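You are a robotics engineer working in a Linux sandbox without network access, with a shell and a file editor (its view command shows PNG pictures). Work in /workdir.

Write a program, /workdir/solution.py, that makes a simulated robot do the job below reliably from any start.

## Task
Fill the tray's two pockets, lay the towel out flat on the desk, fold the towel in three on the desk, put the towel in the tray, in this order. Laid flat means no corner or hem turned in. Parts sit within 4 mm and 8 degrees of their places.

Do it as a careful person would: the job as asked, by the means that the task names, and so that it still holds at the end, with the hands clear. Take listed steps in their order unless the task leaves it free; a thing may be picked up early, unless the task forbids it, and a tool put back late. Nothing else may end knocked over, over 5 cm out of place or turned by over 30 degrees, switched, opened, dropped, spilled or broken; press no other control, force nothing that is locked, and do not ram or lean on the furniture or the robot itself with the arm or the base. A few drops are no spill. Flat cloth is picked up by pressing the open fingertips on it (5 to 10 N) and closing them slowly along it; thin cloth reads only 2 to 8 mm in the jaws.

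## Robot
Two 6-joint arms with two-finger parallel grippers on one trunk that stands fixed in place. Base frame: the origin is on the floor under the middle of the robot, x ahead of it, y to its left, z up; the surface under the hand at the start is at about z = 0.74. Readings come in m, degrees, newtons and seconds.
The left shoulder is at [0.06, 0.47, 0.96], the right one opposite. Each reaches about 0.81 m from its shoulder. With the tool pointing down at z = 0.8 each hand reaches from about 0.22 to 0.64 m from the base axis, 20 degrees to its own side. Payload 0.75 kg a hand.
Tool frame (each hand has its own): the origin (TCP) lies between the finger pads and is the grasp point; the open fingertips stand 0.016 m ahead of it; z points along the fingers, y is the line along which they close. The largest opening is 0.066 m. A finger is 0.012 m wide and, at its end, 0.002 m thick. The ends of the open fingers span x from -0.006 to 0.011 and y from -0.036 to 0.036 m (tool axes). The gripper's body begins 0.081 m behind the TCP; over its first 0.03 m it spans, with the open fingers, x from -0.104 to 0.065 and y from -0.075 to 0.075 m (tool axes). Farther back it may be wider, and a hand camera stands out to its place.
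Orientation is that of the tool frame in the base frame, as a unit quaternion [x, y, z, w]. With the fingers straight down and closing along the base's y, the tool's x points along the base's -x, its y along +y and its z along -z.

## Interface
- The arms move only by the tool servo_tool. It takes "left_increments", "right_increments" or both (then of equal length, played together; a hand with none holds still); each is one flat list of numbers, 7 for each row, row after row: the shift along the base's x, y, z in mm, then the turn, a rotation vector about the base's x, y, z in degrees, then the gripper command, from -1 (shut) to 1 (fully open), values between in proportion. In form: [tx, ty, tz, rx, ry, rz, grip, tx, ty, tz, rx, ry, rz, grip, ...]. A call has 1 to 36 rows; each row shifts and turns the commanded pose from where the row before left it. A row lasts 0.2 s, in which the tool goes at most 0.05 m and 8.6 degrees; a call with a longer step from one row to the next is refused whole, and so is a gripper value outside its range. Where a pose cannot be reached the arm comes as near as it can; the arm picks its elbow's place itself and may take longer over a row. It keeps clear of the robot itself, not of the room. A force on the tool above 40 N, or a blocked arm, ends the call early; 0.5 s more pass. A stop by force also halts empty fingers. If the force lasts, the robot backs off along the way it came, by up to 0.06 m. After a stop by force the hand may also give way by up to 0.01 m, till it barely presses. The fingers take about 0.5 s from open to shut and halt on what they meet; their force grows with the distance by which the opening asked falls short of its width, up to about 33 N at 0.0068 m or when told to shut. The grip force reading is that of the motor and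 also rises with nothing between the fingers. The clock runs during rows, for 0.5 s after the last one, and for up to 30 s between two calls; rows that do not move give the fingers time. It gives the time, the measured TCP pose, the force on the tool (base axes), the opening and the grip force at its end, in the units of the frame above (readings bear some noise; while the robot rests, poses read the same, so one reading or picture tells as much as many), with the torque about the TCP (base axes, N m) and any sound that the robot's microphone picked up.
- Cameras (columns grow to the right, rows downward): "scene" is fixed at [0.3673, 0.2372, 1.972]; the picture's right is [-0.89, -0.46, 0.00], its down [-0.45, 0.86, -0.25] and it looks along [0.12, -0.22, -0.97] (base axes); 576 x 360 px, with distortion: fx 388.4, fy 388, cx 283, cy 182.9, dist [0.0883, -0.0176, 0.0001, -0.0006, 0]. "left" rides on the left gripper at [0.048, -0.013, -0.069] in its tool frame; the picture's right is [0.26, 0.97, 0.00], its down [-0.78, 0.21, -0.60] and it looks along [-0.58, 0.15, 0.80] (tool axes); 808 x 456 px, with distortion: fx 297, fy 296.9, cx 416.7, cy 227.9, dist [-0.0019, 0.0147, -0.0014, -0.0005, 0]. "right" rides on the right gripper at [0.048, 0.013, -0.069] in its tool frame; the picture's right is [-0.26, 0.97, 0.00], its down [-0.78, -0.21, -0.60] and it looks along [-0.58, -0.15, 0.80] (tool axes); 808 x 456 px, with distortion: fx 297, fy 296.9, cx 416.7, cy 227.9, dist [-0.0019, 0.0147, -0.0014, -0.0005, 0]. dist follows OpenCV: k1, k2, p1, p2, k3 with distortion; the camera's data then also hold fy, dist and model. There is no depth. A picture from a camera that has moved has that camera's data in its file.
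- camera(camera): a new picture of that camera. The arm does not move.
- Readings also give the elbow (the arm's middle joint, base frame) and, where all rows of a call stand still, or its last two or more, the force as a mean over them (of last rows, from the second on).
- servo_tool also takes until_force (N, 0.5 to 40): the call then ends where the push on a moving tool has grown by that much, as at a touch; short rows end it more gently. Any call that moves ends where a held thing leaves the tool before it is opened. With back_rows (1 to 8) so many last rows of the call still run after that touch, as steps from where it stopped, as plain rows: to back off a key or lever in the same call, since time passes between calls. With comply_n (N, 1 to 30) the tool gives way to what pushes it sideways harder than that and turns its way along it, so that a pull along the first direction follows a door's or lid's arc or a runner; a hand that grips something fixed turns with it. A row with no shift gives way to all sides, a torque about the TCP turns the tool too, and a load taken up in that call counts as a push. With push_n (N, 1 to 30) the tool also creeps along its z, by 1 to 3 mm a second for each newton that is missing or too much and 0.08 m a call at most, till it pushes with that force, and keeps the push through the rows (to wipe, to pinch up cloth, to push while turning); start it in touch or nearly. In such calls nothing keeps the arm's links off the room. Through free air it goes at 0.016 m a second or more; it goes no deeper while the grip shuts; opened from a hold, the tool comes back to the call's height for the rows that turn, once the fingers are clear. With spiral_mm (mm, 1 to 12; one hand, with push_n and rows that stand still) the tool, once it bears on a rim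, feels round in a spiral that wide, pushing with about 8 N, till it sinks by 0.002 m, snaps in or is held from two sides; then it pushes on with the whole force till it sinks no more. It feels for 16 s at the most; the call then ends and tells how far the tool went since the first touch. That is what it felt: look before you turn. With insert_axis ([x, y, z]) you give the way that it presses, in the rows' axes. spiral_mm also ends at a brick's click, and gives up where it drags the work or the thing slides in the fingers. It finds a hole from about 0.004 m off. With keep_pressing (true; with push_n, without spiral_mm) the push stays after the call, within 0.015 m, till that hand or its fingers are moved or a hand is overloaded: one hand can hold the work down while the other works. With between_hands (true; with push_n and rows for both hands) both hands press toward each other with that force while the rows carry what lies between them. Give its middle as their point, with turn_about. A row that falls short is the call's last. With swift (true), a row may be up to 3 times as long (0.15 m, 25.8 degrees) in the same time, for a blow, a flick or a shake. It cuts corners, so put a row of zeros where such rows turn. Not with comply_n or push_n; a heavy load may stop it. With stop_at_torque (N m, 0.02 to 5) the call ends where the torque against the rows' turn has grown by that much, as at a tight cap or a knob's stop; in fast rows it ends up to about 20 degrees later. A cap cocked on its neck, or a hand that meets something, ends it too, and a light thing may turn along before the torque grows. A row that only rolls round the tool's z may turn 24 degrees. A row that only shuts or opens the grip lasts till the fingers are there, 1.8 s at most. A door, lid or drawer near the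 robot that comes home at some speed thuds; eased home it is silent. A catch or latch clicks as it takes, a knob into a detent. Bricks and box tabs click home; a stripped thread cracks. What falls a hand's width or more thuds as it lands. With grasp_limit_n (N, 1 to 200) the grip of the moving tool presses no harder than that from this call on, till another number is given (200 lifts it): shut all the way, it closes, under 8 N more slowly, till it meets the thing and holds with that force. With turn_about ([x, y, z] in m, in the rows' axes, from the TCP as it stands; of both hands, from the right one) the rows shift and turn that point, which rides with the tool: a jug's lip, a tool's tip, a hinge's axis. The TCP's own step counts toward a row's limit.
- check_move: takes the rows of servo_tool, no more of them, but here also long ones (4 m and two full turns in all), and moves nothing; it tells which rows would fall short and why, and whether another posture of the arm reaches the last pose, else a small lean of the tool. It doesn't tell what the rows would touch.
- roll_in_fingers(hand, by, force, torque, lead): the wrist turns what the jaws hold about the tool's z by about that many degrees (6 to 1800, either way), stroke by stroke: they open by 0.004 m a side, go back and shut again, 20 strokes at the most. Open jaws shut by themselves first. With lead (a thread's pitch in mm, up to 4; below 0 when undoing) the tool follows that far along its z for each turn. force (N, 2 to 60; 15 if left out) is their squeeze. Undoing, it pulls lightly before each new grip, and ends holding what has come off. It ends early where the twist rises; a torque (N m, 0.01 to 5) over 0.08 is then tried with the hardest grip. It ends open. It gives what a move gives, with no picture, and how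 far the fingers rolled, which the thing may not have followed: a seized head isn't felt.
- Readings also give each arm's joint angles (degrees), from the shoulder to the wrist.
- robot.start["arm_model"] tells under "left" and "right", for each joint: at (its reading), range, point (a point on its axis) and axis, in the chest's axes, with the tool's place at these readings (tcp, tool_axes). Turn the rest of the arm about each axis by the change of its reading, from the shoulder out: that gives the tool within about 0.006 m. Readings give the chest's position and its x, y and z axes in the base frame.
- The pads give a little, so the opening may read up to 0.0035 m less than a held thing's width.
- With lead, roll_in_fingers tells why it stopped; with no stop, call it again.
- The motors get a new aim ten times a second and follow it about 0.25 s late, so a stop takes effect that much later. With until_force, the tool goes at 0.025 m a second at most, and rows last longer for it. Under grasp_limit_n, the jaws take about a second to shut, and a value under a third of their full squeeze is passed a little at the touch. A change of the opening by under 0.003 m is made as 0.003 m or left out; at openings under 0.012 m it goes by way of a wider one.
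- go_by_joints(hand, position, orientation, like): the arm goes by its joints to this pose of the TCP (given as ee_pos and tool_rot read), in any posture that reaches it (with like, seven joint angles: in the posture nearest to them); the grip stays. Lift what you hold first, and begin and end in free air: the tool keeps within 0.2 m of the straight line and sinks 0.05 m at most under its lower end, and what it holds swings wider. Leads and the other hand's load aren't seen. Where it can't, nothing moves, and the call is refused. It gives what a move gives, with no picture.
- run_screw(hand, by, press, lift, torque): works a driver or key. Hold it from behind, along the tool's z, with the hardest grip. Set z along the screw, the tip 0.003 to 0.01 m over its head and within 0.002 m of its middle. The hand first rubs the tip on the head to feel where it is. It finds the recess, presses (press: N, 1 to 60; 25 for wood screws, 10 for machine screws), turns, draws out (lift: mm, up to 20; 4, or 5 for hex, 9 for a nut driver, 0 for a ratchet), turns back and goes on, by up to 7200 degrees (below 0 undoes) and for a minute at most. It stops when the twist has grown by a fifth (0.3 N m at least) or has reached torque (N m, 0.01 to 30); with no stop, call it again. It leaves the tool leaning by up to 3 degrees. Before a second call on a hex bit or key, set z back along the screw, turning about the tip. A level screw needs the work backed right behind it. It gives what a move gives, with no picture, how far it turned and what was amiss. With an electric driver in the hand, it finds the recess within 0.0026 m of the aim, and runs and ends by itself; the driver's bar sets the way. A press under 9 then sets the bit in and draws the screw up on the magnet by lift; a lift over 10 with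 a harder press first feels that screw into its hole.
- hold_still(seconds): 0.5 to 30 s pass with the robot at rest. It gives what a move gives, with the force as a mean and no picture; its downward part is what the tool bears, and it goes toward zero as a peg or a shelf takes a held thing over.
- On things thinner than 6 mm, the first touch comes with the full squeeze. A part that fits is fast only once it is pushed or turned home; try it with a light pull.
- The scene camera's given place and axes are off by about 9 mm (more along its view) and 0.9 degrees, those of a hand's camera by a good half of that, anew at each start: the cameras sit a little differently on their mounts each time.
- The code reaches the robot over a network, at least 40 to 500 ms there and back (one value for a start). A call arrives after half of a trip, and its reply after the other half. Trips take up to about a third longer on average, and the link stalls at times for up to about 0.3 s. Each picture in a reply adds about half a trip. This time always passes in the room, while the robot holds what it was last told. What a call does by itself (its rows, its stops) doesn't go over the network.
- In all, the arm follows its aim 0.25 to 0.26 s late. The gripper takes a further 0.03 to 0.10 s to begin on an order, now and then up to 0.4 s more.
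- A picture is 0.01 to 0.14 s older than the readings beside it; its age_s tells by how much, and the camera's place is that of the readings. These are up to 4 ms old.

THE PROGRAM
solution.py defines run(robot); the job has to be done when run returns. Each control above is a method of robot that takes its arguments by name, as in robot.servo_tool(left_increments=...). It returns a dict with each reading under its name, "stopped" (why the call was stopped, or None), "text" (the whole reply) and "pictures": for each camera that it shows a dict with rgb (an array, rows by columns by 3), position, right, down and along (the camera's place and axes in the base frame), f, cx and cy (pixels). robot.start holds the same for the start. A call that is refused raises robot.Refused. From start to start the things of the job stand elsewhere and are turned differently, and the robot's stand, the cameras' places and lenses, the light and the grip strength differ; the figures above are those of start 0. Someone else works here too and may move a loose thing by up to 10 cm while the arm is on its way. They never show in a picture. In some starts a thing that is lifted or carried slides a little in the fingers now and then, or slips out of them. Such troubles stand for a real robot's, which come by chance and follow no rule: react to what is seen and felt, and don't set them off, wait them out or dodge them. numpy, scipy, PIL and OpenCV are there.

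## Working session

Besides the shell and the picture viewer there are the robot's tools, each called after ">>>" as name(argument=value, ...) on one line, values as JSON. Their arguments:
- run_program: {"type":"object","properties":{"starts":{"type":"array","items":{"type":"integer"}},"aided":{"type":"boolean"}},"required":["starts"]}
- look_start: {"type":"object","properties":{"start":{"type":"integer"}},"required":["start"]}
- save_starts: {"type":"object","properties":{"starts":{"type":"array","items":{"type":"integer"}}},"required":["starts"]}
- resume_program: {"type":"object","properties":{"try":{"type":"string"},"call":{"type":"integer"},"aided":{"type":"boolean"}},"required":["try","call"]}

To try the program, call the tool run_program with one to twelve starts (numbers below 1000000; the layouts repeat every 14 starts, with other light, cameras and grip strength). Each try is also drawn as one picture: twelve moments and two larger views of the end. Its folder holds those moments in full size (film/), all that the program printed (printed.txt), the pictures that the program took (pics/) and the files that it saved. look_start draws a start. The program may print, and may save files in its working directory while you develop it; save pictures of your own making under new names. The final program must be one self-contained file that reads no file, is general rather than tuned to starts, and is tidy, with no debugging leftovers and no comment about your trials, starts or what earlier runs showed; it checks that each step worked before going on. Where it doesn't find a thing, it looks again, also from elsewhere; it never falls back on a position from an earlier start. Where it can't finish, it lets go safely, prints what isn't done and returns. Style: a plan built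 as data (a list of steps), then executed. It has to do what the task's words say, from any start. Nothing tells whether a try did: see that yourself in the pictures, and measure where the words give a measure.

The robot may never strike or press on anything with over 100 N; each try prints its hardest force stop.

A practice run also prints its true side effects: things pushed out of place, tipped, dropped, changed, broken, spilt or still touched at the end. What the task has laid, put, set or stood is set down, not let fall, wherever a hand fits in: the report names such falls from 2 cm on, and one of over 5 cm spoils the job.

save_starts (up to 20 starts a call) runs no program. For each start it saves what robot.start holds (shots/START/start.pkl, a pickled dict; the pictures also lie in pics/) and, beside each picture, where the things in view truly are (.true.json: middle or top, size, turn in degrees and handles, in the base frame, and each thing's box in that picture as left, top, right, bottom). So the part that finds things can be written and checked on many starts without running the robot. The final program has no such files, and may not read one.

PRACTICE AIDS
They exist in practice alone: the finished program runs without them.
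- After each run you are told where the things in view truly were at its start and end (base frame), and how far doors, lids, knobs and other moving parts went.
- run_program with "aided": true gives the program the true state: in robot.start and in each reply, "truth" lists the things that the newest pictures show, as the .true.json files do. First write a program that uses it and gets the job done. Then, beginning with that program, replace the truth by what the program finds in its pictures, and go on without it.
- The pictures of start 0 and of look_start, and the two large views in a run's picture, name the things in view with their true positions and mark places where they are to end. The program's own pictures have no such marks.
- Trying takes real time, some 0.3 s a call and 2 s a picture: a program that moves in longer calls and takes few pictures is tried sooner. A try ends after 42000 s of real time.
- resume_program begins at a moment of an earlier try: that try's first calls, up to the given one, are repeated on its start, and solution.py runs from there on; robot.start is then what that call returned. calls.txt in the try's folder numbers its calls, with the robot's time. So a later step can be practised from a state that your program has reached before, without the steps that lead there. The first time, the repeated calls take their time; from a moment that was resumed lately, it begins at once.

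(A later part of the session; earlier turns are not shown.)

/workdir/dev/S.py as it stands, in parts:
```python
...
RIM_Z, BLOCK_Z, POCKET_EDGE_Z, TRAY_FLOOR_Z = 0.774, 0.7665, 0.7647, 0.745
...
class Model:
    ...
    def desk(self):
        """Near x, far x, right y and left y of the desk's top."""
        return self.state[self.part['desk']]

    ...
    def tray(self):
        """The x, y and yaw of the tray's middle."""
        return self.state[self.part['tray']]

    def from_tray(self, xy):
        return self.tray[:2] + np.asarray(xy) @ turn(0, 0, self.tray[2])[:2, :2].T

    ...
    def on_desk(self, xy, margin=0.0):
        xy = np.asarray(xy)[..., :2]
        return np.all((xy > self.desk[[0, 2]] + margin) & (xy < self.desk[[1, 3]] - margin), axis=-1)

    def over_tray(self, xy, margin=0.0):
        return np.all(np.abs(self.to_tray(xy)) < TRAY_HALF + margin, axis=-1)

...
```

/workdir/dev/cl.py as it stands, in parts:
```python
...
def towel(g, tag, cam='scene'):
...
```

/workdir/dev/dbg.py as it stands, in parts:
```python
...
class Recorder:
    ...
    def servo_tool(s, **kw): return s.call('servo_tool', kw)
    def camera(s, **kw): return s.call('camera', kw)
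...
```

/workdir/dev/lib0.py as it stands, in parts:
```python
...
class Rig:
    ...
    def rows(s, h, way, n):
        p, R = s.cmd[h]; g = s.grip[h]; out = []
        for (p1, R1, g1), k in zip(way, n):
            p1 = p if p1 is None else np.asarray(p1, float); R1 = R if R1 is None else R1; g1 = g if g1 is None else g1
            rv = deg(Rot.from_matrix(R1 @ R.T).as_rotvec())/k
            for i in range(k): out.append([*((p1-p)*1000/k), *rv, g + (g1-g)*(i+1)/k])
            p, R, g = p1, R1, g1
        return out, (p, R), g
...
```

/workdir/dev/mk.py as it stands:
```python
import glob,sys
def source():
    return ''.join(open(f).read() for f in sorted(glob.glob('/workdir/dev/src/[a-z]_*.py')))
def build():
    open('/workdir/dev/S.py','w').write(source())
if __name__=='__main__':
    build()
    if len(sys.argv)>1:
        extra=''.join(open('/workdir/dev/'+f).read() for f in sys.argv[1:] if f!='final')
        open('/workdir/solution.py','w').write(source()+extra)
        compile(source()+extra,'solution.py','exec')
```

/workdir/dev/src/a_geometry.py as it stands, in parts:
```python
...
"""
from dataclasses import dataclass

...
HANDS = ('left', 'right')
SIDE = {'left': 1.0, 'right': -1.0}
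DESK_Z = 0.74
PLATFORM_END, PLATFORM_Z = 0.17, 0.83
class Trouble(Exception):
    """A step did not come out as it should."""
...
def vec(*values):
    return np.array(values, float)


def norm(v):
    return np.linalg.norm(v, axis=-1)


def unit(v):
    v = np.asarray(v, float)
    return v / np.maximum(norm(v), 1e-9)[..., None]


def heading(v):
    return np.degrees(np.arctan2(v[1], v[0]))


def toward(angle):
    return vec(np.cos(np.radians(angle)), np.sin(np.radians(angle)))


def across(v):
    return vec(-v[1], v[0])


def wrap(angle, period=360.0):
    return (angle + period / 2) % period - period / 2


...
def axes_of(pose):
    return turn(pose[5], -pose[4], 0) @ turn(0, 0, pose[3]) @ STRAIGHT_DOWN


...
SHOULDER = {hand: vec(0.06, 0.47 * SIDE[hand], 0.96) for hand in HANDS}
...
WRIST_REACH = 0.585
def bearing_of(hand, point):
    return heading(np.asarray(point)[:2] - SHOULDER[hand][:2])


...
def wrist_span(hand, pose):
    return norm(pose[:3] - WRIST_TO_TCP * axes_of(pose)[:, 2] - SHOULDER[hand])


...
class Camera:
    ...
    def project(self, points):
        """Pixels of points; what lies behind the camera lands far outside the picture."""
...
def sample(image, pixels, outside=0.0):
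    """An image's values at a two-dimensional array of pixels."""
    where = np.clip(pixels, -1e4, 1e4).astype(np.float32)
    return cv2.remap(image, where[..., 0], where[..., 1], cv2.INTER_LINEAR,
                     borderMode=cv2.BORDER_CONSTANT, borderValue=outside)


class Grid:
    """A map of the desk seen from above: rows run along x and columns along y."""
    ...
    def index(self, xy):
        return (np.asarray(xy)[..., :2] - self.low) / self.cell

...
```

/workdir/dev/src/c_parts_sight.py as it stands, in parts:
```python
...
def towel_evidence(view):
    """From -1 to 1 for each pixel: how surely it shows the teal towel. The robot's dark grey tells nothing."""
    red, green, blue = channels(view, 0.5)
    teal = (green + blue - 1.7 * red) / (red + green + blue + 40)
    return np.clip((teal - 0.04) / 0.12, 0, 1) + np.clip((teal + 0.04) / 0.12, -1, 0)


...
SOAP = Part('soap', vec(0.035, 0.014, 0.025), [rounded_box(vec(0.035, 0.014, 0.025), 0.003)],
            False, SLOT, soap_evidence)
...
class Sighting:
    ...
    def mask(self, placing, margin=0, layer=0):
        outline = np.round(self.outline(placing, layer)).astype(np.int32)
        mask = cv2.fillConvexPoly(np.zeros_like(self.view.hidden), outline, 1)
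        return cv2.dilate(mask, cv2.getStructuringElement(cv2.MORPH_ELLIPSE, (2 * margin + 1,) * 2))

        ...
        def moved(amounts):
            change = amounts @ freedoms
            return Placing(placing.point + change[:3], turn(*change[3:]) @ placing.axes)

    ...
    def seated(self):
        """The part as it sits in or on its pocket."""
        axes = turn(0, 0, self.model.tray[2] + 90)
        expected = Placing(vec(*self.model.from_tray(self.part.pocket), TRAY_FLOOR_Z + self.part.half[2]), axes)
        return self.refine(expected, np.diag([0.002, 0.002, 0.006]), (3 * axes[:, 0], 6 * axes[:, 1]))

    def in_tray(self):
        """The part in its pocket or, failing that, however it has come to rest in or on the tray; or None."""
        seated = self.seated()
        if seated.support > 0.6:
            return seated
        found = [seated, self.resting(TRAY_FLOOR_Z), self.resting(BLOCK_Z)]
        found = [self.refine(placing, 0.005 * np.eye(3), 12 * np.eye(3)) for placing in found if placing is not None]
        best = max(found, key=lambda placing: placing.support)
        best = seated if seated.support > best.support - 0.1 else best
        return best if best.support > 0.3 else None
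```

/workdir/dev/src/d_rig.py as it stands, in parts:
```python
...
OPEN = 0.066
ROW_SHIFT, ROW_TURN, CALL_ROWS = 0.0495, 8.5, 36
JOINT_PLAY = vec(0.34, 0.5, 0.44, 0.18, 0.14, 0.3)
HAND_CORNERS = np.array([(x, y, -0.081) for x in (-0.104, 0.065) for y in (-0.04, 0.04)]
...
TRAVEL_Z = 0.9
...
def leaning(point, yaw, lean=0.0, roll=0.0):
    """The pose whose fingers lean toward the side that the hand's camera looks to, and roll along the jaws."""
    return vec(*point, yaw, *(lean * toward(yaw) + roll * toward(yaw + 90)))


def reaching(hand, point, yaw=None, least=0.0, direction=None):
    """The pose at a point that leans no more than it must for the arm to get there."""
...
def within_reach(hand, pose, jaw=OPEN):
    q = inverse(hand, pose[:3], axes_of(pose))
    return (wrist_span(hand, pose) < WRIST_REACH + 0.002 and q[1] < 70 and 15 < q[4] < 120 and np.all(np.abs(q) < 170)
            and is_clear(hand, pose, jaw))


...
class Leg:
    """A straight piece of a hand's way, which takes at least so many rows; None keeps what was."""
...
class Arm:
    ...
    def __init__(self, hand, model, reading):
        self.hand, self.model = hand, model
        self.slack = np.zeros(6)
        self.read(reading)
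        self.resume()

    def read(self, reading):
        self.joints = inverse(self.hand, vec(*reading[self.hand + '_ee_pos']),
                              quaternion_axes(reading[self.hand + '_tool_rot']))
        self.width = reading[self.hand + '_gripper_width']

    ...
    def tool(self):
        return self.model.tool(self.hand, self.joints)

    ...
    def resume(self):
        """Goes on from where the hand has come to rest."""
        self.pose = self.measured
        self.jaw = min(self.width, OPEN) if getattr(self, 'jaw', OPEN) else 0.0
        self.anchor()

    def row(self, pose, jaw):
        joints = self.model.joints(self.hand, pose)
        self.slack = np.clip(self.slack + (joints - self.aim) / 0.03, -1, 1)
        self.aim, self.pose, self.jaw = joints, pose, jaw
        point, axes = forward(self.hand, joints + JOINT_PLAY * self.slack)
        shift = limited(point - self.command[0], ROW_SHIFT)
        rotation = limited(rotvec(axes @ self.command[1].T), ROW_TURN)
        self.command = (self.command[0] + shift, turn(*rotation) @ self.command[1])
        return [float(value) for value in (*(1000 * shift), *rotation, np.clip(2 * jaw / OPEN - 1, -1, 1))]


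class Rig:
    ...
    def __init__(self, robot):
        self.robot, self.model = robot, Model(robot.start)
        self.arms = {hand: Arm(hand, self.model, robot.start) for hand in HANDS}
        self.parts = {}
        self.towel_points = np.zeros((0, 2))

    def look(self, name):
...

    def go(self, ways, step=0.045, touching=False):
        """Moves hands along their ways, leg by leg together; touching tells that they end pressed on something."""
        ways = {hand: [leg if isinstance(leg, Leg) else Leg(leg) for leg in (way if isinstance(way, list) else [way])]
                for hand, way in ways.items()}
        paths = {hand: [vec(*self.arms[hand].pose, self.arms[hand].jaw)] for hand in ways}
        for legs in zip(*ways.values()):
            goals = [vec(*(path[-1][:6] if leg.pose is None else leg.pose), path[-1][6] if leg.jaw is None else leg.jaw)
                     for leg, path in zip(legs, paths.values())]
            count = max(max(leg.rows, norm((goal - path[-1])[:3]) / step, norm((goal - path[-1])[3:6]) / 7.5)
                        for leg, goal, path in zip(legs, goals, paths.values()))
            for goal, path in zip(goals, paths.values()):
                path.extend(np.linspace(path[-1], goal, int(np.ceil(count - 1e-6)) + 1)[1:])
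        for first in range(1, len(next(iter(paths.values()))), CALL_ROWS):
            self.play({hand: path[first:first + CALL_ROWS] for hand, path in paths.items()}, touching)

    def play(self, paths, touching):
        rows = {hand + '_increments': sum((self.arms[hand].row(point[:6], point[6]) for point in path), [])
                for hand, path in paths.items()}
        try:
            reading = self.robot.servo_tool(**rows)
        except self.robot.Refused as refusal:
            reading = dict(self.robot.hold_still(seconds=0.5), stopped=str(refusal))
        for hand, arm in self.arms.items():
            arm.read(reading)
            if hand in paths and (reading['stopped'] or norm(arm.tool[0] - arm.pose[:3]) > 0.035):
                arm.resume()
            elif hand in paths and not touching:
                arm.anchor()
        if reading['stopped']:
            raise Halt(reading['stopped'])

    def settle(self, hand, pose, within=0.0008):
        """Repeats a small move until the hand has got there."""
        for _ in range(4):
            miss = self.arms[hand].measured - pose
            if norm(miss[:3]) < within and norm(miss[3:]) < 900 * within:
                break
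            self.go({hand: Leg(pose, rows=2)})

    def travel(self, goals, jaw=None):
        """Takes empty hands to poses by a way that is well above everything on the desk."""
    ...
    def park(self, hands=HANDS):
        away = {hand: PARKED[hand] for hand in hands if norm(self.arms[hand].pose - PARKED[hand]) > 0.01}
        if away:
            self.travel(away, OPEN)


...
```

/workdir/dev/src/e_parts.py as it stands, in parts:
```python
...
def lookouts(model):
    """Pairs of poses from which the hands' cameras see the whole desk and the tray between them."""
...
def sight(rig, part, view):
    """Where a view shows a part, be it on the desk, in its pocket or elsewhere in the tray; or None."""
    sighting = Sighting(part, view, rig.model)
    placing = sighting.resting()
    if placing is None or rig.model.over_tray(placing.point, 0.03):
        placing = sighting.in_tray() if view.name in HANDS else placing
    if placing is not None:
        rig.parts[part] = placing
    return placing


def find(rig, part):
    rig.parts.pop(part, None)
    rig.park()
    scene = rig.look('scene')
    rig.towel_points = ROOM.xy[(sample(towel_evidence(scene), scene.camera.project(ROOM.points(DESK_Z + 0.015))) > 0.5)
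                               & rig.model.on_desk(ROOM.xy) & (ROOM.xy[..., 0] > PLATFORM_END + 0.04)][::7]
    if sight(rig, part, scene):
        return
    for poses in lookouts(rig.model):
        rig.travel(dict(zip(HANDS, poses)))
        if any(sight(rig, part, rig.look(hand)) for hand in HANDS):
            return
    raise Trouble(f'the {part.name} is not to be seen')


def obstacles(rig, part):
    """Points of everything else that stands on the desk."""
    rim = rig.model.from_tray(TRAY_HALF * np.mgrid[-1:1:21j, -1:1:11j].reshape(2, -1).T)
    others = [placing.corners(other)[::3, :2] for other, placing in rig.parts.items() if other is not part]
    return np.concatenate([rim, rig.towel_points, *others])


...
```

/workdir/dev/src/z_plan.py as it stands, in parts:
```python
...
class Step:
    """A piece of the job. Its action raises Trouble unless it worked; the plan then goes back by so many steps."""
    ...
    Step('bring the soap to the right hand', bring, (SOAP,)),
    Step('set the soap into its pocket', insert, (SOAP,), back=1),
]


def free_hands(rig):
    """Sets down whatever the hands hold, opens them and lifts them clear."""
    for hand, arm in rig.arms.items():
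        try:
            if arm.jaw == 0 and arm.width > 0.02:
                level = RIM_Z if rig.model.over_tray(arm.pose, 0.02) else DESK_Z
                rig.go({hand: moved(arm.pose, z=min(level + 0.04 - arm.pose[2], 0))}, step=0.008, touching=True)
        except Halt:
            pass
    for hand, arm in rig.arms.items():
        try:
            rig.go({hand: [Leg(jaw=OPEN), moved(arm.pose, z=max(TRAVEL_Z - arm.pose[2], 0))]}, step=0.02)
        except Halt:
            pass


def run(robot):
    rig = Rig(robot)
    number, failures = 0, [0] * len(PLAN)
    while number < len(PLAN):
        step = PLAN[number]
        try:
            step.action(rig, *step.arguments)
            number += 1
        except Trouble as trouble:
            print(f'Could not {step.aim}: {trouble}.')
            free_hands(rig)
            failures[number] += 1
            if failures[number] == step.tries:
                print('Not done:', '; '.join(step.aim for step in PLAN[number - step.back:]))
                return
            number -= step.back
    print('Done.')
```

View /workdir/dev/v.png

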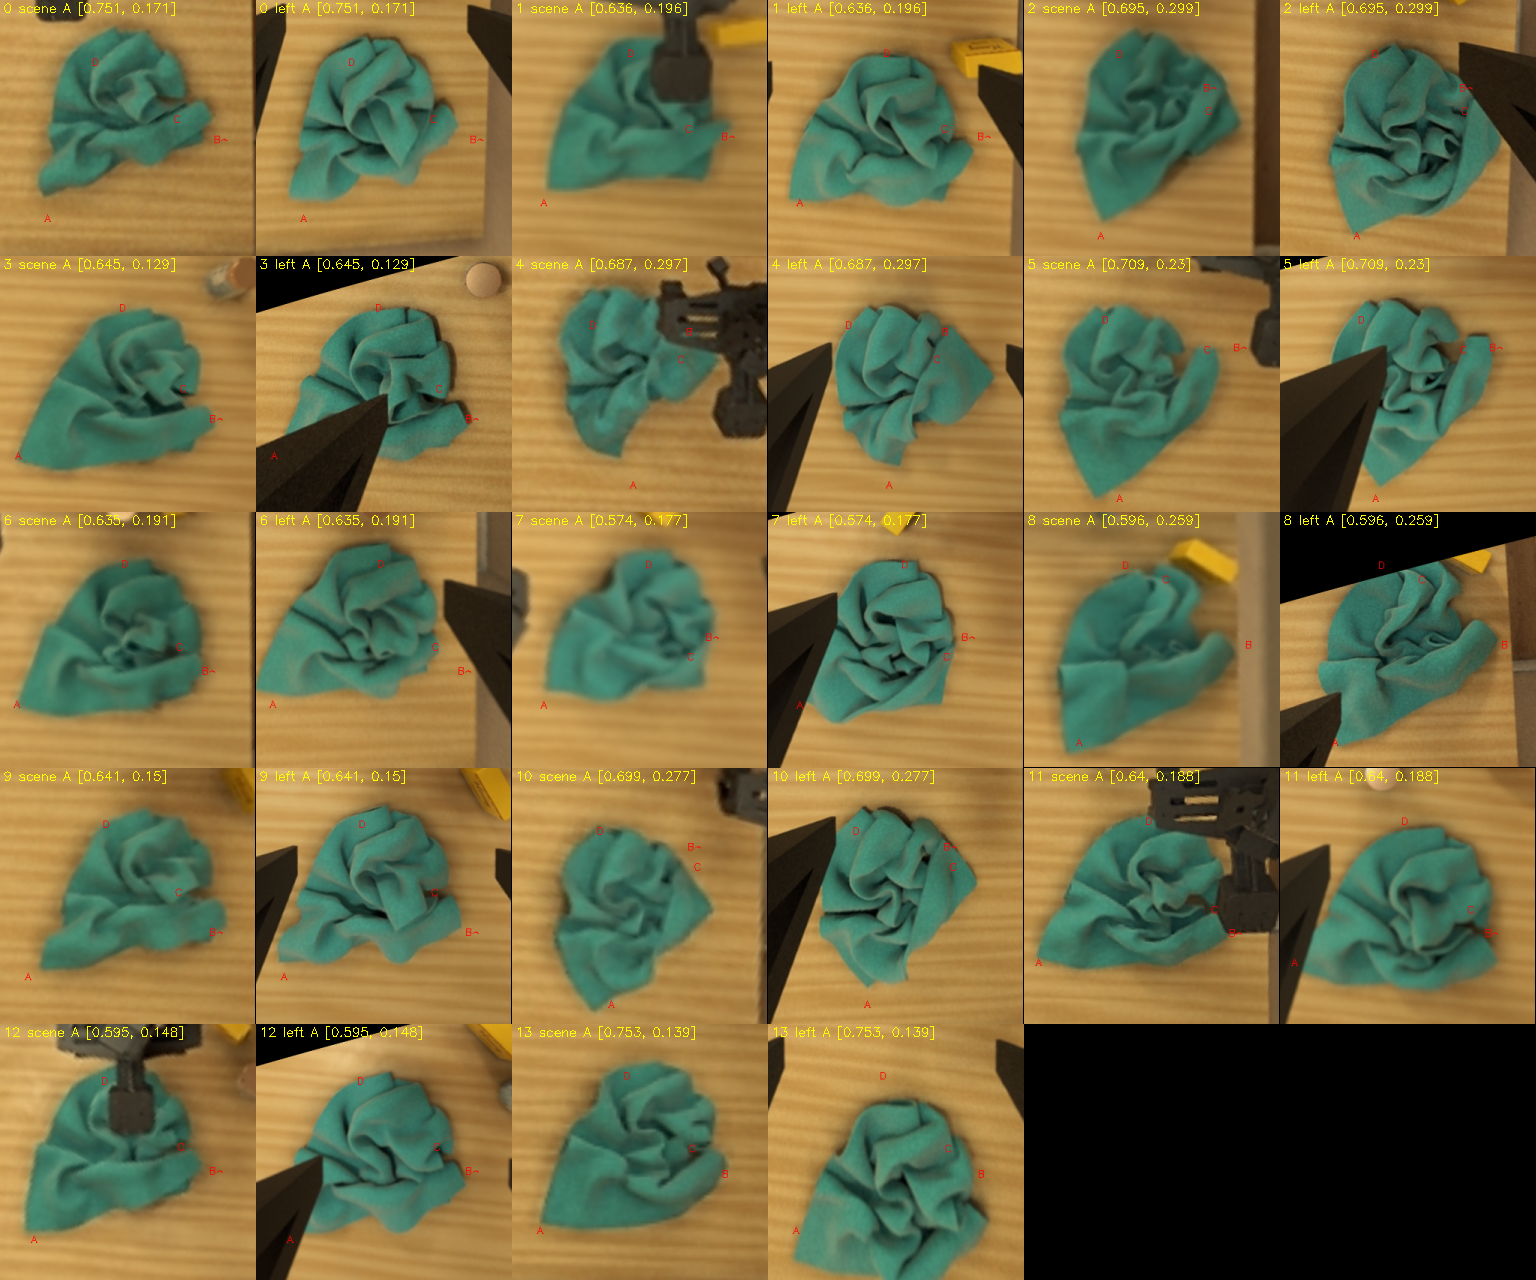

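```bash
cd /workdir
python3 - <<'E'
import re
def sub(f,a,b):
    s=open(f).read(); assert s.count(a)==1,(f,a,s.count(a)); open(f,'w').write(s.replace(a,b))
d='dev/src/d_rig.py'
sub(d,"JOINT_PLAY = vec(0.34, 0.5, 0.44, 0.18, 0.14, 0.3)","JOINT_PLAY = vec(0.2, 0.45, 0.32, 0.06, 0.02, 0.17)")
sub(d,"(joints - self.aim) / 0.03","(joints - self.aim) / 0.06")
sub(d,"""        self.hand, self.model = hand, model
        self.slack = np.zeros(6)
""","""        self.hand, self.model, self.jaw = hand, model, OPEN
""")
sub(d,"""        self.pose = self.measured
        self.jaw = min(self.width, OPEN) if getattr(self, 'jaw', OPEN) else 0.0
""","""        self.pose, self.slack = self.measured, np.zeros(6)
        self.jaw = min(self.width, OPEN) if self.jaw else 0.0
""")
sub(d,"""        self.parts = {}
        self.towel_points = np.zeros((0, 2))
""","""        self.parts, self.searches, self.towel = {}, Counter(), None
""")
sub(d,"def go(self, ways, step=0.045, touching=False):","def go(self, ways, step=0.045, touching=False, **options):")
sub(d,"for hand, path in paths.items()}, touching)\n\n    def play(self, paths, touching):","for hand, path in paths.items()}, touching, options)\n\n    def play(self, paths, touching, options):")
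sub(d,"self.robot.servo_tool(**rows)","self.robot.servo_tool(**rows, **options)")
sub(d,"""    def settle(self""",'''    def feel(self, ways, force):
        """Moves hands slowly until they meet with a force; tells whether they did."""
        try:
            self.go(ways, step=0.005, until_force=force)
        except Halt as halt:
            if 'left the tool' in str(halt):
                raise
            return True
        return False

    def settle(self''')
sub('dev/src/a_geometry.py',"from dataclasses import dataclass","from collections import Counter\nfrom dataclasses import dataclass")
sub('dev/src/a_geometry.py',"DESK_Z = 0.74","OTHER = {'left': 'right', 'right': 'left'}\nDESK_Z = 0.74")
c='dev/src/c_parts_sight.py'
sub(c,"np.clip((teal + 0.04) / 0.12, -1, 0)","np.clip((teal + 0.04) / 0.12, -1, 0) * (red > 50)")
sub(c,"        if seated.support > 0.6:\n            return seated","        if seated.support > 0.45:\n            return seated")
e='dev/src/e_parts.py'
sub(e,"""    if placing is None or rig.model.over_tray(placing.point, 0.03):
        placing = sighting.in_tray() if view.name in HANDS else placing
""","""    if placing is None or rig.model.over_tray(placing.point, 0.03):
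        placing = sighting.in_tray() if view.name in HANDS and rig.model.over_tray(view.camera.place, 0.07) else None
""")
s=open(e).read(); i=s.index("def find(rig, part):"); j=s.index("def obstacles(")
s=s[:i]+'''def find(rig, part):
    """Looks for a part from one pair of lookouts after another, beginning elsewhere each time."""
    rig.parts.pop(part, None)
    rig.searches[part] += 1
    for poses in np.roll(lookouts(rig.model), 1 - rig.searches[part], axis=0):
        rig.travel(dict(zip(HANDS, poses)), OPEN)
        views = [rig.look(name) for name in (*HANDS, 'scene')]
        rig.towel = Outline(rig.model, views)
        if any(sight(rig, part, view) for view in views[:2]):
            return
    rig.park()
    if not sight(rig, part, rig.look('scene')):
        raise Trouble(f'the {part.name} is not to be seen')


'''+s[j:]
s=s.replace("np.concatenate([rim, rig.towel_points, *others])","np.concatenate([rim, rig.towel.rim[::5], *others])")
open(e,'w').write(s)
E
cat > dev/src/c_towel_sight.py <<'E'


# ---------------------------------------------------------------- seeing the towel

TOWEL_LENGTH, TOWEL_WIDTH, CLOTH = 0.415, 0.277, 0.006
MAP = Grid((0.13, -0.56), (0.9, 0.56), 0.002)
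NEAR, FAR = -1, 1


@dataclass
class Corner:
    """A tip of the outline, the two sides that run from it, and how far it falls short of their crossing."""
    point: np.ndarray
    inward: np.ndarray
    sides: np.ndarray
    bluntness: float

    @property
    def angle(self):
        return abs(wrap(heading(self.sides[0]) - heading(self.sides[1])))

    @property
    def is_clean(self):
        return abs(self.angle - 90) < 10 and self.bluntness < 0.008

    def side_toward(self, point):
        return self.sides[np.argmax(self.sides @ (point - self.point))]


class Outline:
    """The towel seen from above, from several views of which the nearest counts most."""

    def __init__(self, model, views, z=DESK_Z + CLOTH / 2):
        self.views, self.z = views, z
        points, votes = MAP.points(z), 0.0
        for view in views:
            vote = np.round(sample(towel_evidence(view) * (1 - view.hidden), view.camera.project(points)))
            weight = (view.camera.place[2] - z) / norm(points - view.camera.place) ** 3
            votes = votes + weight * np.where(vote < 0, -3, vote)
        votes[~model.on_desk(MAP.xy, -0.005)] = -1
        seen = ndimage.binary_opening(votes > 0, np.ones((2, 2)))
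        unseen, nearest = ndimage.distance_transform_edt(~seen & (votes >= 0), return_indices=True)
        patches = ndimage.label(seen[tuple(nearest)])[0]
        self.mask = ndimage.binary_fill_holes(patches == 1 + np.argmax(np.bincount(patches[seen], minlength=2)[1:]))
        self.area = self.mask.sum() * MAP.cell ** 2
        self.rim = np.zeros((0, 2))
        if np.sum(seen & self.mask) > 250:
            cells = max(cv2.findContours(self.mask.astype(np.uint8), cv2.RETR_EXTERNAL, cv2.CHAIN_APPROX_NONE)[0], key=len)
            loop = MAP.low + MAP.cell * ndimage.gaussian_filter1d(cells[:, 0, ::-1].astype(float), 1, axis=0, mode='wrap')
            length = np.r_[0, np.cumsum(norm(np.diff(loop, axis=0)))]
            self.rim = np.transpose([np.interp(np.arange(0, length[-1], MAP.cell), length, values) for values in loop.T])
            self.centre = MAP.xy[self.mask].mean(0)
            self.guesswork = MAP.cell * MAP.value(unseen, self.rim).max()

    @property
    def found(self):
        return len(self.rim) > 0

    def corner(self, merit):
        """The corner at that point of the rim which has the highest merit."""
        rim = np.roll(self.rim, -np.argmax(merit), axis=0)
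        runs = np.array([rim.take(sense * np.arange(12, 44), axis=0, mode='wrap') for sense in (1, -1)])
        sides = unit(runs[:, 16:].mean(1) - runs[:, :16].mean(1))
        normals = sides[:, ::-1] * vec(-1, 1)
        crossing = np.linalg.lstsq(normals, np.sum(normals * runs.mean(1), 1), rcond=None)[0]
        return Corner(rim[0], unit(runs[:, :12].mean((0, 1)) - rim[0]), sides, norm(rim - crossing).min())

    def box(self):
        """The four corners by end (NEAR or FAR) and hand."""
        ahead = toward(wrap(cv2.minAreaRect(self.rim.astype(np.float32))[2], 90))
        return {end: {hand: self.corner(self.rim @ (end * ahead + SIDE[hand] * across(ahead))) for hand in HANDS}
                for end in (NEAR, FAR)}

    def measures(self):
        """The lengths of both sides and of both ends, and how far the rim strays from the box's four lines."""
        box = self.box()
        loop = np.array([box[end][hand].point for end, hand in ((NEAR, 'left'), (FAR, 'left'), (FAR, 'right'), (NEAR, 'right'))])
        edges = np.roll(loop, -1, axis=0) - loop
        offsets = np.sum((self.rim[:, None] - loop) * unit(edges)[:, ::-1] * vec(-1, 1), -1)
        return norm(edges)[::2], norm(edges)[1::2], np.abs(offsets).min(1).max()

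    def is_oblong(self, lengths, widths, strays):
        """Whether it is a straight-sided oblong with measures in the given ranges."""
        length, width, stray = self.measures()
        return stray < strays and all(low < value < high for values, (low, high) in ((length, lengths), (width, widths))
                                      for value in values)

    @property
    def is_flat(self):
        return (self.is_oblong(TOWEL_LENGTH + vec(-0.013, 0.013), TOWEL_WIDTH + vec(-0.012, 0.012), 0.009)
                and all(corner.is_clean for end in self.box().values() for corner in end.values()))
E
cat > dev/src/g_towel.py <<'E'


# ---------------------------------------------------------------- pinching cloth

FINGERTIP = vec(0.005, 0, 0.0155)
FACING = {hand: -90 * SIDE[hand] for hand in HANDS}
PRESSED_Z, HELD_LOW_Z = DESK_Z - 0.003, DESK_Z + 0.029
TIP_DEPTH, HEM_DEPTH, HEM_MARGIN, HEM_LEAN = 0.025, 0.035, 0.019, 12
LEAST_CLOTH = 0.0025


@dataclass
class Pinch:
    """The open jaws press down in a pose and shut while the hand slides, so that one finger can stay in place."""
    pose: np.ndarray
    opening: float
    slide: np.ndarray


def pinch_at(hand, point, yaws, z=PRESSED_Z, least=0, opening=OPEN, slide=(0.0, 0.0), roll=0.0):
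    """The pinch that shuts on a point, with the yaw that is best by its given cost and its lean; None if out of reach."""
    bearing = bearing_of(hand, point)
    choices = [(cost + lean + 0.2 * abs(wrap(yaw - bearing)), bearing + wrap(yaw - bearing), lean)
               for yaw, cost in yaws for lean in range(least, 29, 2) if abs(wrap(yaw - bearing)) < 125]
    for _, yaw, lean in sorted(choices):
        pose = leaning((*(point - slide), z), yaw, lean, roll * np.sign(np.dot(slide, toward(yaw + 90))))
        pose[:3] -= axes_of(pose) @ FINGERTIP
        if within_reach(hand, moved(pose, z=0.005), opening) and within_reach(hand, moved(pose, *slide, 0.04), 0):
            return Pinch(pose, opening, vec(*slide))
    return None


def tip_pinch(hand, corner):
    """Gathers a tip from both sides."""
    yaws = [(heading(corner.inward) + half + off, 0.5 * abs(off)) for half in (0, 180) for off in range(-40, 41, 5)]
    return pinch_at(hand, corner.point + TIP_DEPTH * corner.inward, yaws)


def hem_pinch(hand, corner, partner):
    """Gathers the hem that runs from a corner to its partner: the inner finger stays, the outer one sweeps it in."""
    along = corner.side_toward(partner)
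    inward = across(along) * np.sign(across(along) @ corner.inward)
    return pinch_at(hand, corner.point + HEM_MARGIN * along + HEM_DEPTH * inward, [(heading(along), 0)],
                    least=HEM_LEAN, opening=0.05, slide=0.024 * inward, roll=5)


def end_pinches(outline, end):
    """The pinches of both hands at the two corners of an end, if that is about as wide as the towel."""
    corners = outline.box()[end]
    if not 0.23 < norm(corners['left'].point - corners['right'].point) < TOWEL_WIDTH + 0.02:
        return dict.fromkeys(HANDS)
    return {hand: hem_pinch(hand, corners[hand], corners[OTHER[hand]].point) for hand in HANDS}


def overview(rig, z=DESK_Z + CLOTH / 2):
    """Looks down on the towel from both sides, and again from elsewhere until its whole rim has been seen."""
    places = [rig.towel.centre] if rig.towel.found else []
    places += [vec(0.45, 0.0), vec(0.5, 0.3), vec(0.3, 0.0), vec(0.45, -0.3)]
    views = []
    for number in range(len(places)):
        x, y = np.clip(places[number], (0.3, -0.3), (0.45, 0.3))
        rig.travel({hand: reaching(hand, vec(x, SIDE[hand] * max(SIDE[hand] * y + 0.2, 0.08), 1.05), FACING[hand], 8, FACING[hand])
                    for hand in HANDS}, OPEN)
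        views = [rig.look(name) for name in (*HANDS, 'scene')]
        rig.towel = Outline(rig.model, views, z)
        if rig.towel.found and rig.towel.guesswork < 0.012:
            break
    if not rig.towel.found:
        raise Trouble('the towel is not to be seen')
    return rig.towel


def release(rig, sweeps):
    """Opens the jaws a little and sweeps the gathered cloth out flat, each hand in its own direction."""
    ways = {}
    for hand, direction in sweeps.items():
        pose = rig.arms[hand].pose
        ways[hand] = [Leg(jaw=0.03, rows=2), Leg(moved(pose, *(0.03 * direction), 0.003), rows=3),
                      Leg(moved(pose, *(0.04 * direction), 0.06), rows=2)]
    rig.go(ways)


def grasp(rig, choose, look, outline=None):
    """Takes the cloth by the pinches that choose finds on an outline, once a close look has borne them out."""
    for _ in range(4):
        outline = outline or look(rig)
        first = choose(outline) if outline.found else {None: None}
        if None in first.values():
            raise Trouble('the towel offers no hold where one is needed')
        rig.travel({hand: moved(pinch.pose, *(-0.035 * toward(pinch.pose[3])), 0.085) for hand, pinch in first.items()}, OPEN)
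        closer = Outline(rig.model, outline.views + [rig.look(hand) for hand in first], outline.z)
        pinches, outline = choose(closer) if closer.found else {None: None}, None
        if None in pinches.values() or any(norm(pinches[hand].pose[:2] - first[hand].pose[:2]) > 0.03 for hand in first):
            continue
        rig.go({hand: [Leg(moved(pinch.pose, z=0.045), pinch.opening), Leg(moved(pinch.pose, z=0.016), rows=2),
                       Leg(pinch.pose, rows=3), Leg()] for hand, pinch in pinches.items()}, touching=True)
        if shut_on_cloth(rig, pinches):
            rig.towel = closer
            return pinches
    raise Trouble('the fingers get no hold of the towel')


def shut_on_cloth(rig, pinches):
    """Shuts the pressed jaws slowly and lifts them a little; unless all hold a fold, puts it down again."""
    shut = {hand: moved(rig.arms[hand].pose, *pinch.slide) for hand, pinch in pinches.items()}
    try:
        rig.go({hand: [Leg(pose, 0.0, rows=7), Leg(rows=2), Leg(moved(pose, z=0.045), rows=3)] for hand, pose in shut.items()})
        if all(rig.arms[hand].width > LEAST_CLOTH for hand in pinches):
            return True
    except Halt:
        pass
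    rig.go({hand: Leg(moved(pose, z=0.016), rows=2) for hand, pose in shut.items()})
    release(rig, {hand: -unit(pinch.slide) for hand, pinch in pinches.items()})
    return False


def draw(rig, points, yaws=None, least=15, step=0.045, rest=0):
    """Draws held cloth along one line of points for each hand, then rests for some rows."""
    ways = {hand: [] for hand in points}
    starts = {hand: rig.arms[hand].pose for hand in points}
    for goals in zip(*points.values()):
        goals = {hand: reaching(hand, goal, (yaws or {}).get(hand), least) for hand, goal in zip(points, goals)}
        count = int(np.ceil(max(norm(goals[hand][:3] - starts[hand][:3]) for hand in points) / step + 1e-6))
        for hand, goal in goals.items():
            for pose in np.linspace(starts[hand], goal, count + 1)[1:]:
                ways[hand].append(pose if wrist_span(hand, pose) < WRIST_REACH else reaching(hand, pose[:3], pose[3], norm(pose[4:])))
        starts = goals
    rig.go({hand: way + [Leg(rows=rest)] * bool(rest) for hand, way in ways.items()}, step=step + 0.001)


def abreast(way, span):
    """The lines of both hands for a way of the point between them."""
    return {hand: [vec(x, y + SIDE[hand] * span / 2, z) for x, y, z in way] for hand in HANDS}


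def span_of(rig):
    return norm(rig.arms['left'].tool[0] - rig.arms['right'].tool[0])


def stretch(rig, most):
    """Parts the hands until the cloth between them is taut, and eases it a little; returns their distance."""
    gain = max(most - span_of(rig), 0.002) / 2
    if rig.feel({hand: moved(rig.arms[hand].pose, y=SIDE[hand] * gain) for hand in HANDS}, 9):
        rig.go({hand: moved(rig.arms[hand].pose, y=-SIDE[hand] * 0.006) for hand in HANDS})
    return span_of(rig)


# ---------------------------------------------------------------- opening the towel

TRAILS = {'left': (vec(0.30, -0.11, 1.27), vec(0.62, 0.40, 0.80)), 'right': (vec(0.30, 0.11, 1.27), vec(0.65, -0.16, 0.80))}
DIAGONAL = np.hypot(TOWEL_LENGTH, TOWEL_WIDTH)


def hanging_x(rig):
    """How near to the robot the towel can hang and still be over the desk."""
    return max(rig.model.desk[0] + 0.04, 0.26)


def trail(rig, hand, share):
    """Hangs the towel from one hand and lands it on a slant, so that its lowest corner trails behind."""
    top, end = TRAILS[hand]
    start = rig.arms[hand].pose[:3]
    lifted = vec(*(0.7 * start[:2] + 0.3 * top[:2]), max(start[2], 1.12))
    draw(rig, {hand: [lifted, vec(*(0.3 * start[:2] + 0.7 * top[:2]), 1.32), top + vec(0, 0, 0.04)]}, least=0, rest=5)
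    draw(rig, {hand: [top + 0.1 * (end - top), top + share * (end - top)]}, least=0)


def lay_aside(rig, hand):
    rig.park([OTHER[hand]])
    trail(rig, hand, 1.0)
    drop(rig, [hand])


def drop(rig, hands):
    """Lets go of cloth that is held just above the desk."""
    rig.go({hand: [Leg(jaw=0.045, rows=2), moved(rig.arms[hand].pose, *(-0.002 * rig.arms[hand].pose[4:]), 0.07)] for hand in hands})


def haul(rig, outline):
    """Takes the towel just anywhere and trails it, which opens it and brings a corner within reach."""
    depth = ndimage.distance_transform_edt(outline.mask) * MAP.cell
    core = MAP.xy[depth >= min(0.04, depth.max())]
    hand = 'left' if outline.centre[1] > -0.05 else 'right'
    point = core[np.argmin(norm(core - SHOULDER[hand][:2]))]
    if rig.model.over_tray(outline.centre):
        point = outline.centre
    pinch = pinch_at(hand, point, [(bearing_of(hand, point), 0)], DESK_Z + 0.004)
    if pinch is None:
        raise Trouble('the towel is out of reach')
    rig.park([OTHER[hand]])
    rig.travel({hand: moved(pinch.pose, z=0.06)}, OPEN)
    if rig.feel({hand: pinch.pose}, 10):
        rig.go({hand: moved(rig.arms[hand].pose, z=-0.005)}, touching=True)
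    if not shut_on_cloth(rig, {hand: pinch}):
        raise Trouble('the fingers get no hold of the towel')
    lay_aside(rig, hand)


def take_corner(rig):
    """The left hand takes the tip that stands out farthest, if need be after hauling the towel nearer."""
    def choose(outline):
        return {'left': tip_pinch('left', outline.corner(norm(outline.rim - outline.centre)))}

    for _ in range(3):
        outline = overview(rig)
        is_stack = outline.is_oblong((0.1, 0.33), (0.1, 0.3), 0.015)
        if choose(outline)['left'] is not None and not is_stack:
            grasp(rig, choose, overview, outline)
            return
        haul(rig, outline)
    raise Trouble('no corner of the towel comes within reach')


def peek(hand, point):
    """A way to look at one spot with a free hand while the other holds the towel."""
    def look(rig):
        bearing = bearing_of(hand, point)
        rig.travel({hand: reaching(hand, vec(*(point - 0.06 * toward(bearing)), 0.98), bearing, -8)}, OPEN)
        return Outline(rig.model, [rig.look(hand), rig.look('scene')])
    return look


def take_tail(rig):
    """The right hand takes the corner that trails farthest behind the left one."""
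    top, end = TRAILS['left']
    behind = unit((top - end)[:2])
    rig.park(['right'])
    trail(rig, 'left', 0.66)
    grasp(rig, lambda outline: {'right': tip_pinch('right', outline.corner(outline.rim @ behind))},
          peek('right', top[:2] - 0.1 * behind))


def take_neighbour(rig):
    """Lays the stretched diagonal down; one hand then changes to the corner next to the other's, across the width."""
    rig.searches['neighbour'] += 1
    keeper = HANDS[rig.searches['neighbour'] % 3 == 0]
    taker, side, x = OTHER[keeper], SIDE[keeper], hanging_x(rig) + 0.02
    y, span = -0.055 * side, min(span_of(rig), 0.4)
    draw(rig, {hand: [rig.arms[hand].pose[:3] + vec(0, 0, 0.18 if hand == 'right' else 0.06), *line]
               for hand, line in abreast([(x, y, 1.04)], span).items()}, least=5)
    span = stretch(rig, DIAGONAL - 2 * TIP_DEPTH + 0.005)
    if span < 0.37:
        raise Trouble('the hands do not hold opposite corners')
    draw(rig, abreast([(x + 0.08, y, 0.985), (x + 0.18, 0.5 * y, 0.91), (x + 0.27, 0.0, 0.82)], span), least=5)
    rig.go({keeper: reaching(keeper, rig.arms[keeper].pose[:3], None, 25, FACING[keeper])})
    drop(rig, [taker])
    held = rig.arms[keeper].pose[:2]

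    def choose(outline):
        corner = outline.corner(outline.rim @ toward(155 * side))
        fits = 0.15 < norm(corner.point - held) < 0.3 and 55 < corner.angle < 130
        return {taker: hem_pinch(taker, corner, held) if fits else None}

    grasp(rig, choose, peek(taker, vec(x + 0.1, 0.05 * side)))
    rig.hems = {taker: FACING[taker]}


def lay_away(rig, yaws, span):
    """Lays the hanging towel down from near to far, so that its free corners come to lie near the robot."""
    x = hanging_x(rig) - 0.01
    draw(rig, abreast([(x + 0.07, 0, 1.13), (x + 0.2, 0, 1.02), (x + 0.34, 0, 0.87), (0.66, 0, 0.79)], span), yaws)
    drop(rig, HANDS)


def spread(rig):
    """Hangs the towel by the two corners and lays it out."""
    x, span = hanging_x(rig) - 0.01, TOWEL_WIDTH - 0.06
    lines = abreast([(0.38, 0, 1.2), (x, 0, 1.18)], span)
    draw(rig, {hand: [rig.arms[hand].pose[:3] + vec(0, 0, 0.15), *line] for hand, line in lines.items()}, rig.hems)
    lay_away(rig, rig.hems, stretch(rig, TOWEL_WIDTH - 0.035))


def hem_span(rig):
    return span_of(rig) - 0.002


def flatten(rig):
    """Takes the near corners and lays the towel down afresh, until it lies flat and square before the robot."""
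    near_x = hanging_x(rig) - 0.015 if rig.model.desk[0] > 0.24 else 0.27
    for turn_number in range(5):
        outline = overview(rig)
        corners = outline.box()[NEAR]
        left, right = corners['left'].point, corners['right'].point
        middle = (left + right) / 2
        if outline.is_flat and -0.015 < middle[0] - near_x < 0.06 and abs(middle[1]) < 0.04 and abs(left[0] - right[0]) < 0.03:
            return
        if outline.area < 0.65 * TOWEL_LENGTH * TOWEL_WIDTH or turn_number == 4:
            break
        grasp(rig, lambda seen: end_pinches(seen, NEAR), overview, outline)
        span, x = hem_span(rig), near_x + HEM_DEPTH
        if all(corner.is_clean for corner in corners.values()) and norm(left - right) > TOWEL_WIDTH - 0.012 and turn_number != 2:
            draw(rig, abreast([(middle[0] + 0.03, 0, 0.95), (0.55, 0, 1.18), (x + 0.385, 0, 1.16)], span), FACING, rest=4)
            draw(rig, abreast([(x + 0.325, 0, 1.12), (x + 0.21, 0, 1.0), (x + 0.065, 0, 0.84), (x, 0, HELD_LOW_Z)], span), FACING)
            release(rig, dict.fromkeys(HANDS, vec(-1, 0)))
        else:
            draw(rig, abreast([(middle[0] + 0.03, 0, 0.95), (0.4, 0, 1.2), (hanging_x(rig) - 0.01, 0, 1.18)], span), FACING, rest=4)
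            lay_away(rig, FACING, span)
    raise Trouble('the towel does not lie flat')


# ---------------------------------------------------------------- folding the towel

HALF_FOLDED = 0.292
FOLDED = HALF_FOLDED / 2 + 0.004


def fold_over(rig, landings, direction, reach, layers, angles):
    """Swings the held hem along an arc of a given reach, and lays its corners on their landings."""
    lines = {}
    for hand, landing in landings.items():
        end = landing - HEM_DEPTH * direction + HEM_MARGIN * unit(landings[OTHER[hand]] - landing)
        lines[hand] = [vec(*(end - reach * (1 + toward(angle)[0]) * direction),
                           HELD_LOW_Z + layers * CLOTH * angle / 180 + 0.8 * reach * toward(angle)[1]) for angle in angles]
    draw(rig, lines, FACING, step=0.03)
    release(rig, dict.fromkeys(HANDS, direction))


def fold_near_third(rig):
    """Lifts the near end, pulls the far end within reach, and lays the near third over the middle."""
    grasp(rig, lambda outline: end_pinches(outline, NEAR), overview, rig.towel)
    span = hem_span(rig)
    draw(rig, abreast([(0.285, 0, 0.85), (0.26, 0, 0.93)], span), FACING, step=0.03, rest=2)
    pulled = Outline(rig.model, [rig.look('scene')])
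    far = pulled.rim[(pulled.rim[:, 0] > 0.45) & (np.abs(pulled.rim[:, 1]) < 0.1)]
    far_x = np.median(far[:, 0]) if len(far) else 0.0
    if not 0.53 < far_x < 0.62:
        far_x = 0.57
    flap = TOWEL_LENGTH - HALF_FOLDED
    landings = {hand: vec(far_x - HALF_FOLDED + flap, SIDE[hand] * (span / 2 + HEM_MARGIN)) for hand in HANDS}
    fold_over(rig, landings, vec(1, 0), flap - HEM_DEPTH + 0.005, 1, (80, 110, 140, 165, 180))
    if not overview(rig).is_oblong(HALF_FOLDED + vec(-0.018, 0.022), TOWEL_WIDTH + vec(-0.015, 0.02), 0.016):
        raise Trouble('the first fold is askew')


def fold_far_third(rig):
    """Lays the far third over the other two."""
    grasp(rig, lambda outline: end_pinches(outline, FAR), overview, rig.towel)
    box = rig.towel.box()
    length = np.mean([box[NEAR][hand].point - box[FAR][hand].point for hand in HANDS], 0)
    direction = unit(length)
    landings = {hand: box[FAR][hand].point + ((box[NEAR][hand].point - box[FAR][hand].point) @ direction - 0.006) * direction
                for hand in HANDS}
    fold_over(rig, landings, direction, norm(length) / 2 - HEM_DEPTH - 0.003, 2, (35, 60, 90, 120, 150, 180))
    if not overview(rig, DESK_Z + 2 * CLOTH).is_oblong(FOLDED + vec(-0.025, 0.02), TOWEL_WIDTH + vec(-0.015, 0.025), 0.018):
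        raise Trouble('the second fold is askew')


STOW = dict(roll=12, depth=0.04, turn=-90, far=0.18, near=-0.07)


def stow(rig):
    """Takes the folded towel by its right end and lays it into the tray from far to near."""
    def choose(outline):
        box = outline.box()
        left, right = ((box[NEAR][hand].point + box[FAR][hand].point) / 2 for hand in HANDS)
        inward = unit(left - right)
        return {'right': pinch_at('right', right + STOW['depth'] * inward, [(heading(inward) - 90, 0)], DESK_Z + 0.004,
                                  slide=STOW.get('slide', 0.024) * inward, roll=STOW['roll'])}

    def look(rig):
        return overview(rig, DESK_Z + 2 * CLOTH)

    rig.park(['left'])
    pinch = grasp(rig, choose, look, rig.towel)['right']
    model, start, inward = rig.model, rig.arms['right'].pose, unit(pinch.slide)
    yaw = model.tray[2] + STOW['turn']

    def over_bay(x, z):
        return vec(*model.from_tray((x, 0)), z)

    draw(rig, {'right': [start[:3] + vec(*(0.06 * inward), 0.12), start[:3] + vec(*(0.08 * inward), 0.3)]}, {'right': start[3]}, 0)
    far, near = STOW['far'], STOW['near']
    rig.go({'right': [reaching('right', over_bay(far, 1.09), yaw, 0, model.tray[2]), Leg(rows=5)]}, step=0.03)
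    rig.go({'right': [reaching('right', over_bay(x, z), yaw, lean, model.tray[2]) for x, z, lean in
                      ((far, 1.02, 0), (far - 0.04, 0.985, 0), (far - 0.15, 0.885, 0), (near + 0.03, 0.81, -10),
                       (near, HELD_LOW_Z + 0.015, -12))]}, step=0.025)
    release(rig, {'right': -0.7 * toward(model.tray[2])})
    check_stowed(rig)


def check_stowed(rig):
    model = rig.model
    rig.travel({'right': leaning((*model.from_tray((0.0, 0.09)), 1.03), model.tray[2] - 90, -5)}, OPEN)
    outline = rig.towel = Outline(model, [rig.look('right'), rig.look('scene')], TRAY_FLOOR_Z + 2 * CLOTH)
    if not outline.found:
        raise Trouble('the towel is not in the tray')
E
python3 - <<'E'
f='/workdir/dev/src/z_plan.py'
s=open(f).read()
s=s.replace("""insert, (SOAP,), back=1),
""","""insert, (SOAP,), back=1),
    Step('take a corner of the towel', take_corner),
    Step('take the opposite corner', take_tail, back=1),
    Step('take a neighbouring corner', take_neighbour, back=2),
    Step('spread the towel', spread, back=3),
    Step('lay the towel flat', flatten, back=4),
    Step('fold the near third over', fold_near_third, back=1),
    Step('fold the far third over', fold_far_third, back=2),
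    Step('lay the towel into the tray', stow, back=3),
""")
i=s.index("def free_hands"); j=s.index("def run(robot)")
s=s[:i]+'''def free_hands(rig):
    """Sets down whatever the hands hold, opens them and lifts them clear."""
    shut = [hand for hand, arm in rig.arms.items() if arm.jaw == 0]
    hand = max(shut, key=lambda hand: rig.arms[hand].width, default=None)
    try:
        if hand and rig.arms[hand].width > 0.02:
            pose = rig.arms[hand].pose
            level = RIM_Z if rig.model.over_tray(pose, 0.02) else DESK_Z
            rig.go({hand: moved(pose, z=min(level + 0.04 - pose[2], 0))}, step=0.008, touching=True)
        elif hand and rig.arms[hand].width > 0.001:
            rig.go({OTHER[hand]: Leg(jaw=OPEN)})
            lay_aside(rig, hand)
    except Halt:
        pass
    for hand, arm in rig.arms.items():
        try:
            rig.go({hand: [Leg(jaw=OPEN), moved(arm.pose, z=max(TRAVEL_Z - arm.pose[2], 0))]}, step=0.02)
        except Halt:
            pass


'''+s[j:]
open(f,'w').write(s)
E
python3 dev/mk.py dbg.py; cat dev/mock.py | head -50; cat dev/runmock.py
```

```text
import sys, pickle, runpy, numpy as np
sys.path.insert(0,'/workdir/dev')
from lib0 import *
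import json
class Mock:
    class Refused(Exception): pass
    def __init__(s, n, fakes):
        s.start=pickle.load(open(f'/workdir/shots/{n}/start.pkl','rb')); s.start['truth']=json.load(open(f'/workdir/shots/{n}/pics/000_scene.true.json'))['things']
        s.r={k:v for k,v in s.start.items()}; s.r['text']=''; s.fakes=fakes
        s.P={h:(np.array(s.r[h+'_ee_pos']),Rot.from_quat(s.r[h+'_tool_rot']).as_matrix()) for h in HANDS}; s.q={h:ik(h,*s.P[h]) for h in HANDS}; s.nc=0
    def fake(s,tag):
        oc=np.array(s.fakes[tag],float); sys.stdout.write(f'{tag} t={s.r["time"]:.1f}\n'); return oc,oc.mean(0)
    def servo_tool(s,**kw):
        s.nc+=1
        for h in HANDS:
            if h+'_increments' not in kw: continue
            rows=np.array(kw[h+'_increments']).reshape(-1,7); assert len(rows)<=36
            p,R=s.P[h]; msg=set()
            for r in rows:
                assert np.linalg.norm(r[:3])<=50.01*(3 if kw.get('swift') else 1) and np.linalg.norm(r[3:6])<=8.6*(3 if kw.get('swift') else 1) and abs(r[6])<=1.0001,r
                p=p+r[:3]/1000; R=Rot.from_rotvec(rad(r[3:6])).as_matrix()@R; q=ik(h,p,R)
                if q is None: msg.add('reach'); continue
                if q[4]>124 or q[4]<15 or abs(q[3])>170 or abs(q[5])>170 or q[1]>70 or q[2]>170: msg.add('limit %s'%np.round(q,-1))
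                if np.abs(q-s.q[h]).max()>35: msg.add('jump')
                s.q[h]=q
                low=min((p+R@np.array(c))[2] for c in [(x,y,-.081) for x in (-.104,.065) for y in (-.04,.04)]+[(0,.075,-.081),(0,-.075,-.081),(.068,0,-.06)])
                if low<0.748: msg.add('body low %.2f'%low)
            if msg: sys.stdout.write(f'call {s.nc} {h} {p.round(3)} {sorted(msg)[:4]}\n')
            s.P[h]=(p,R); s.r[h+'_ee_pos']=[p[0],p[1],max(p[2],0.756)]; s.r[h+'_tool_rot']=Rot.from_matrix(R).as_quat()
        s.r['time']+=len(rows)*.2+.7; return dict(s.r)
    def camera(s,camera): return dict(s.start)
    def hold_still(s,seconds): s.r['time']+=seconds; return dict(s.r)
    def check_move(s,**kw): return {'text':''}
import sys, runpy, os
sys.path.insert(0,'/workdir/dev')
from mock import Mock
os.makedirs('/tmp/m',exist_ok=True); os.chdir('/tmp/m')
F={'hang1':[[.42,.05,.865],[.42,.1,.955],[.42,.05,1.36],[.4,0,1.12]]}
F['hang2']=F['hang3']=F['hang1']; F['diag']=F['hang1']; F['sheet']=F['hang1']; F['carry']=F['end']=F['hang1']
F['tail']=[[.36,-.06,.744],[.40,.0,.744],[.53,.30,.96],[.42,.17,.8]]
F['diag']=[[.29,-.19,1.01],[.29,.0,.8],[.29,.22,1.01],[.29,.1,.8]]
F['sheet']=[[.24,-.1,1.17],[.29,.0,.8],[.24,.12,1.17],[.29,.1,.8]]
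F['sheet2']=[[.68,-.1,1.17],[.29,.0,.8],[.68,.12,1.17],[.29,.1,.8]]
F['laid']=[[.58,-.2,.76],[.38,-.08,.744],[.58,.22,.8],[.38,.09,.745]]
F['flat1']=[[.7,-.12,.744],[.7,.15,.744],[.28,.15,.744],[.28,-.12,.744]]
F['flat2']=F['flat1']; F['pulled']=[[.56,-.12,.744],[.56,.15,.744],[.22,.15,.9],[.22,-.12,.9]]
F['fold1']=[[.56,-.12,.744],[.56,.15,.744],[.42,.15,.75],[.42,-.12,.75]]
F['fold2']=[[.28,-.12,.744],[.28,.15,.744],[.42,.15,.75],[.42,-.12,.75]]
for n in map(int,sys.argv[1:]):
    print('== start',n); runpy.run_path('/workdir/solution.py')['run'](Mock(n,F))
```

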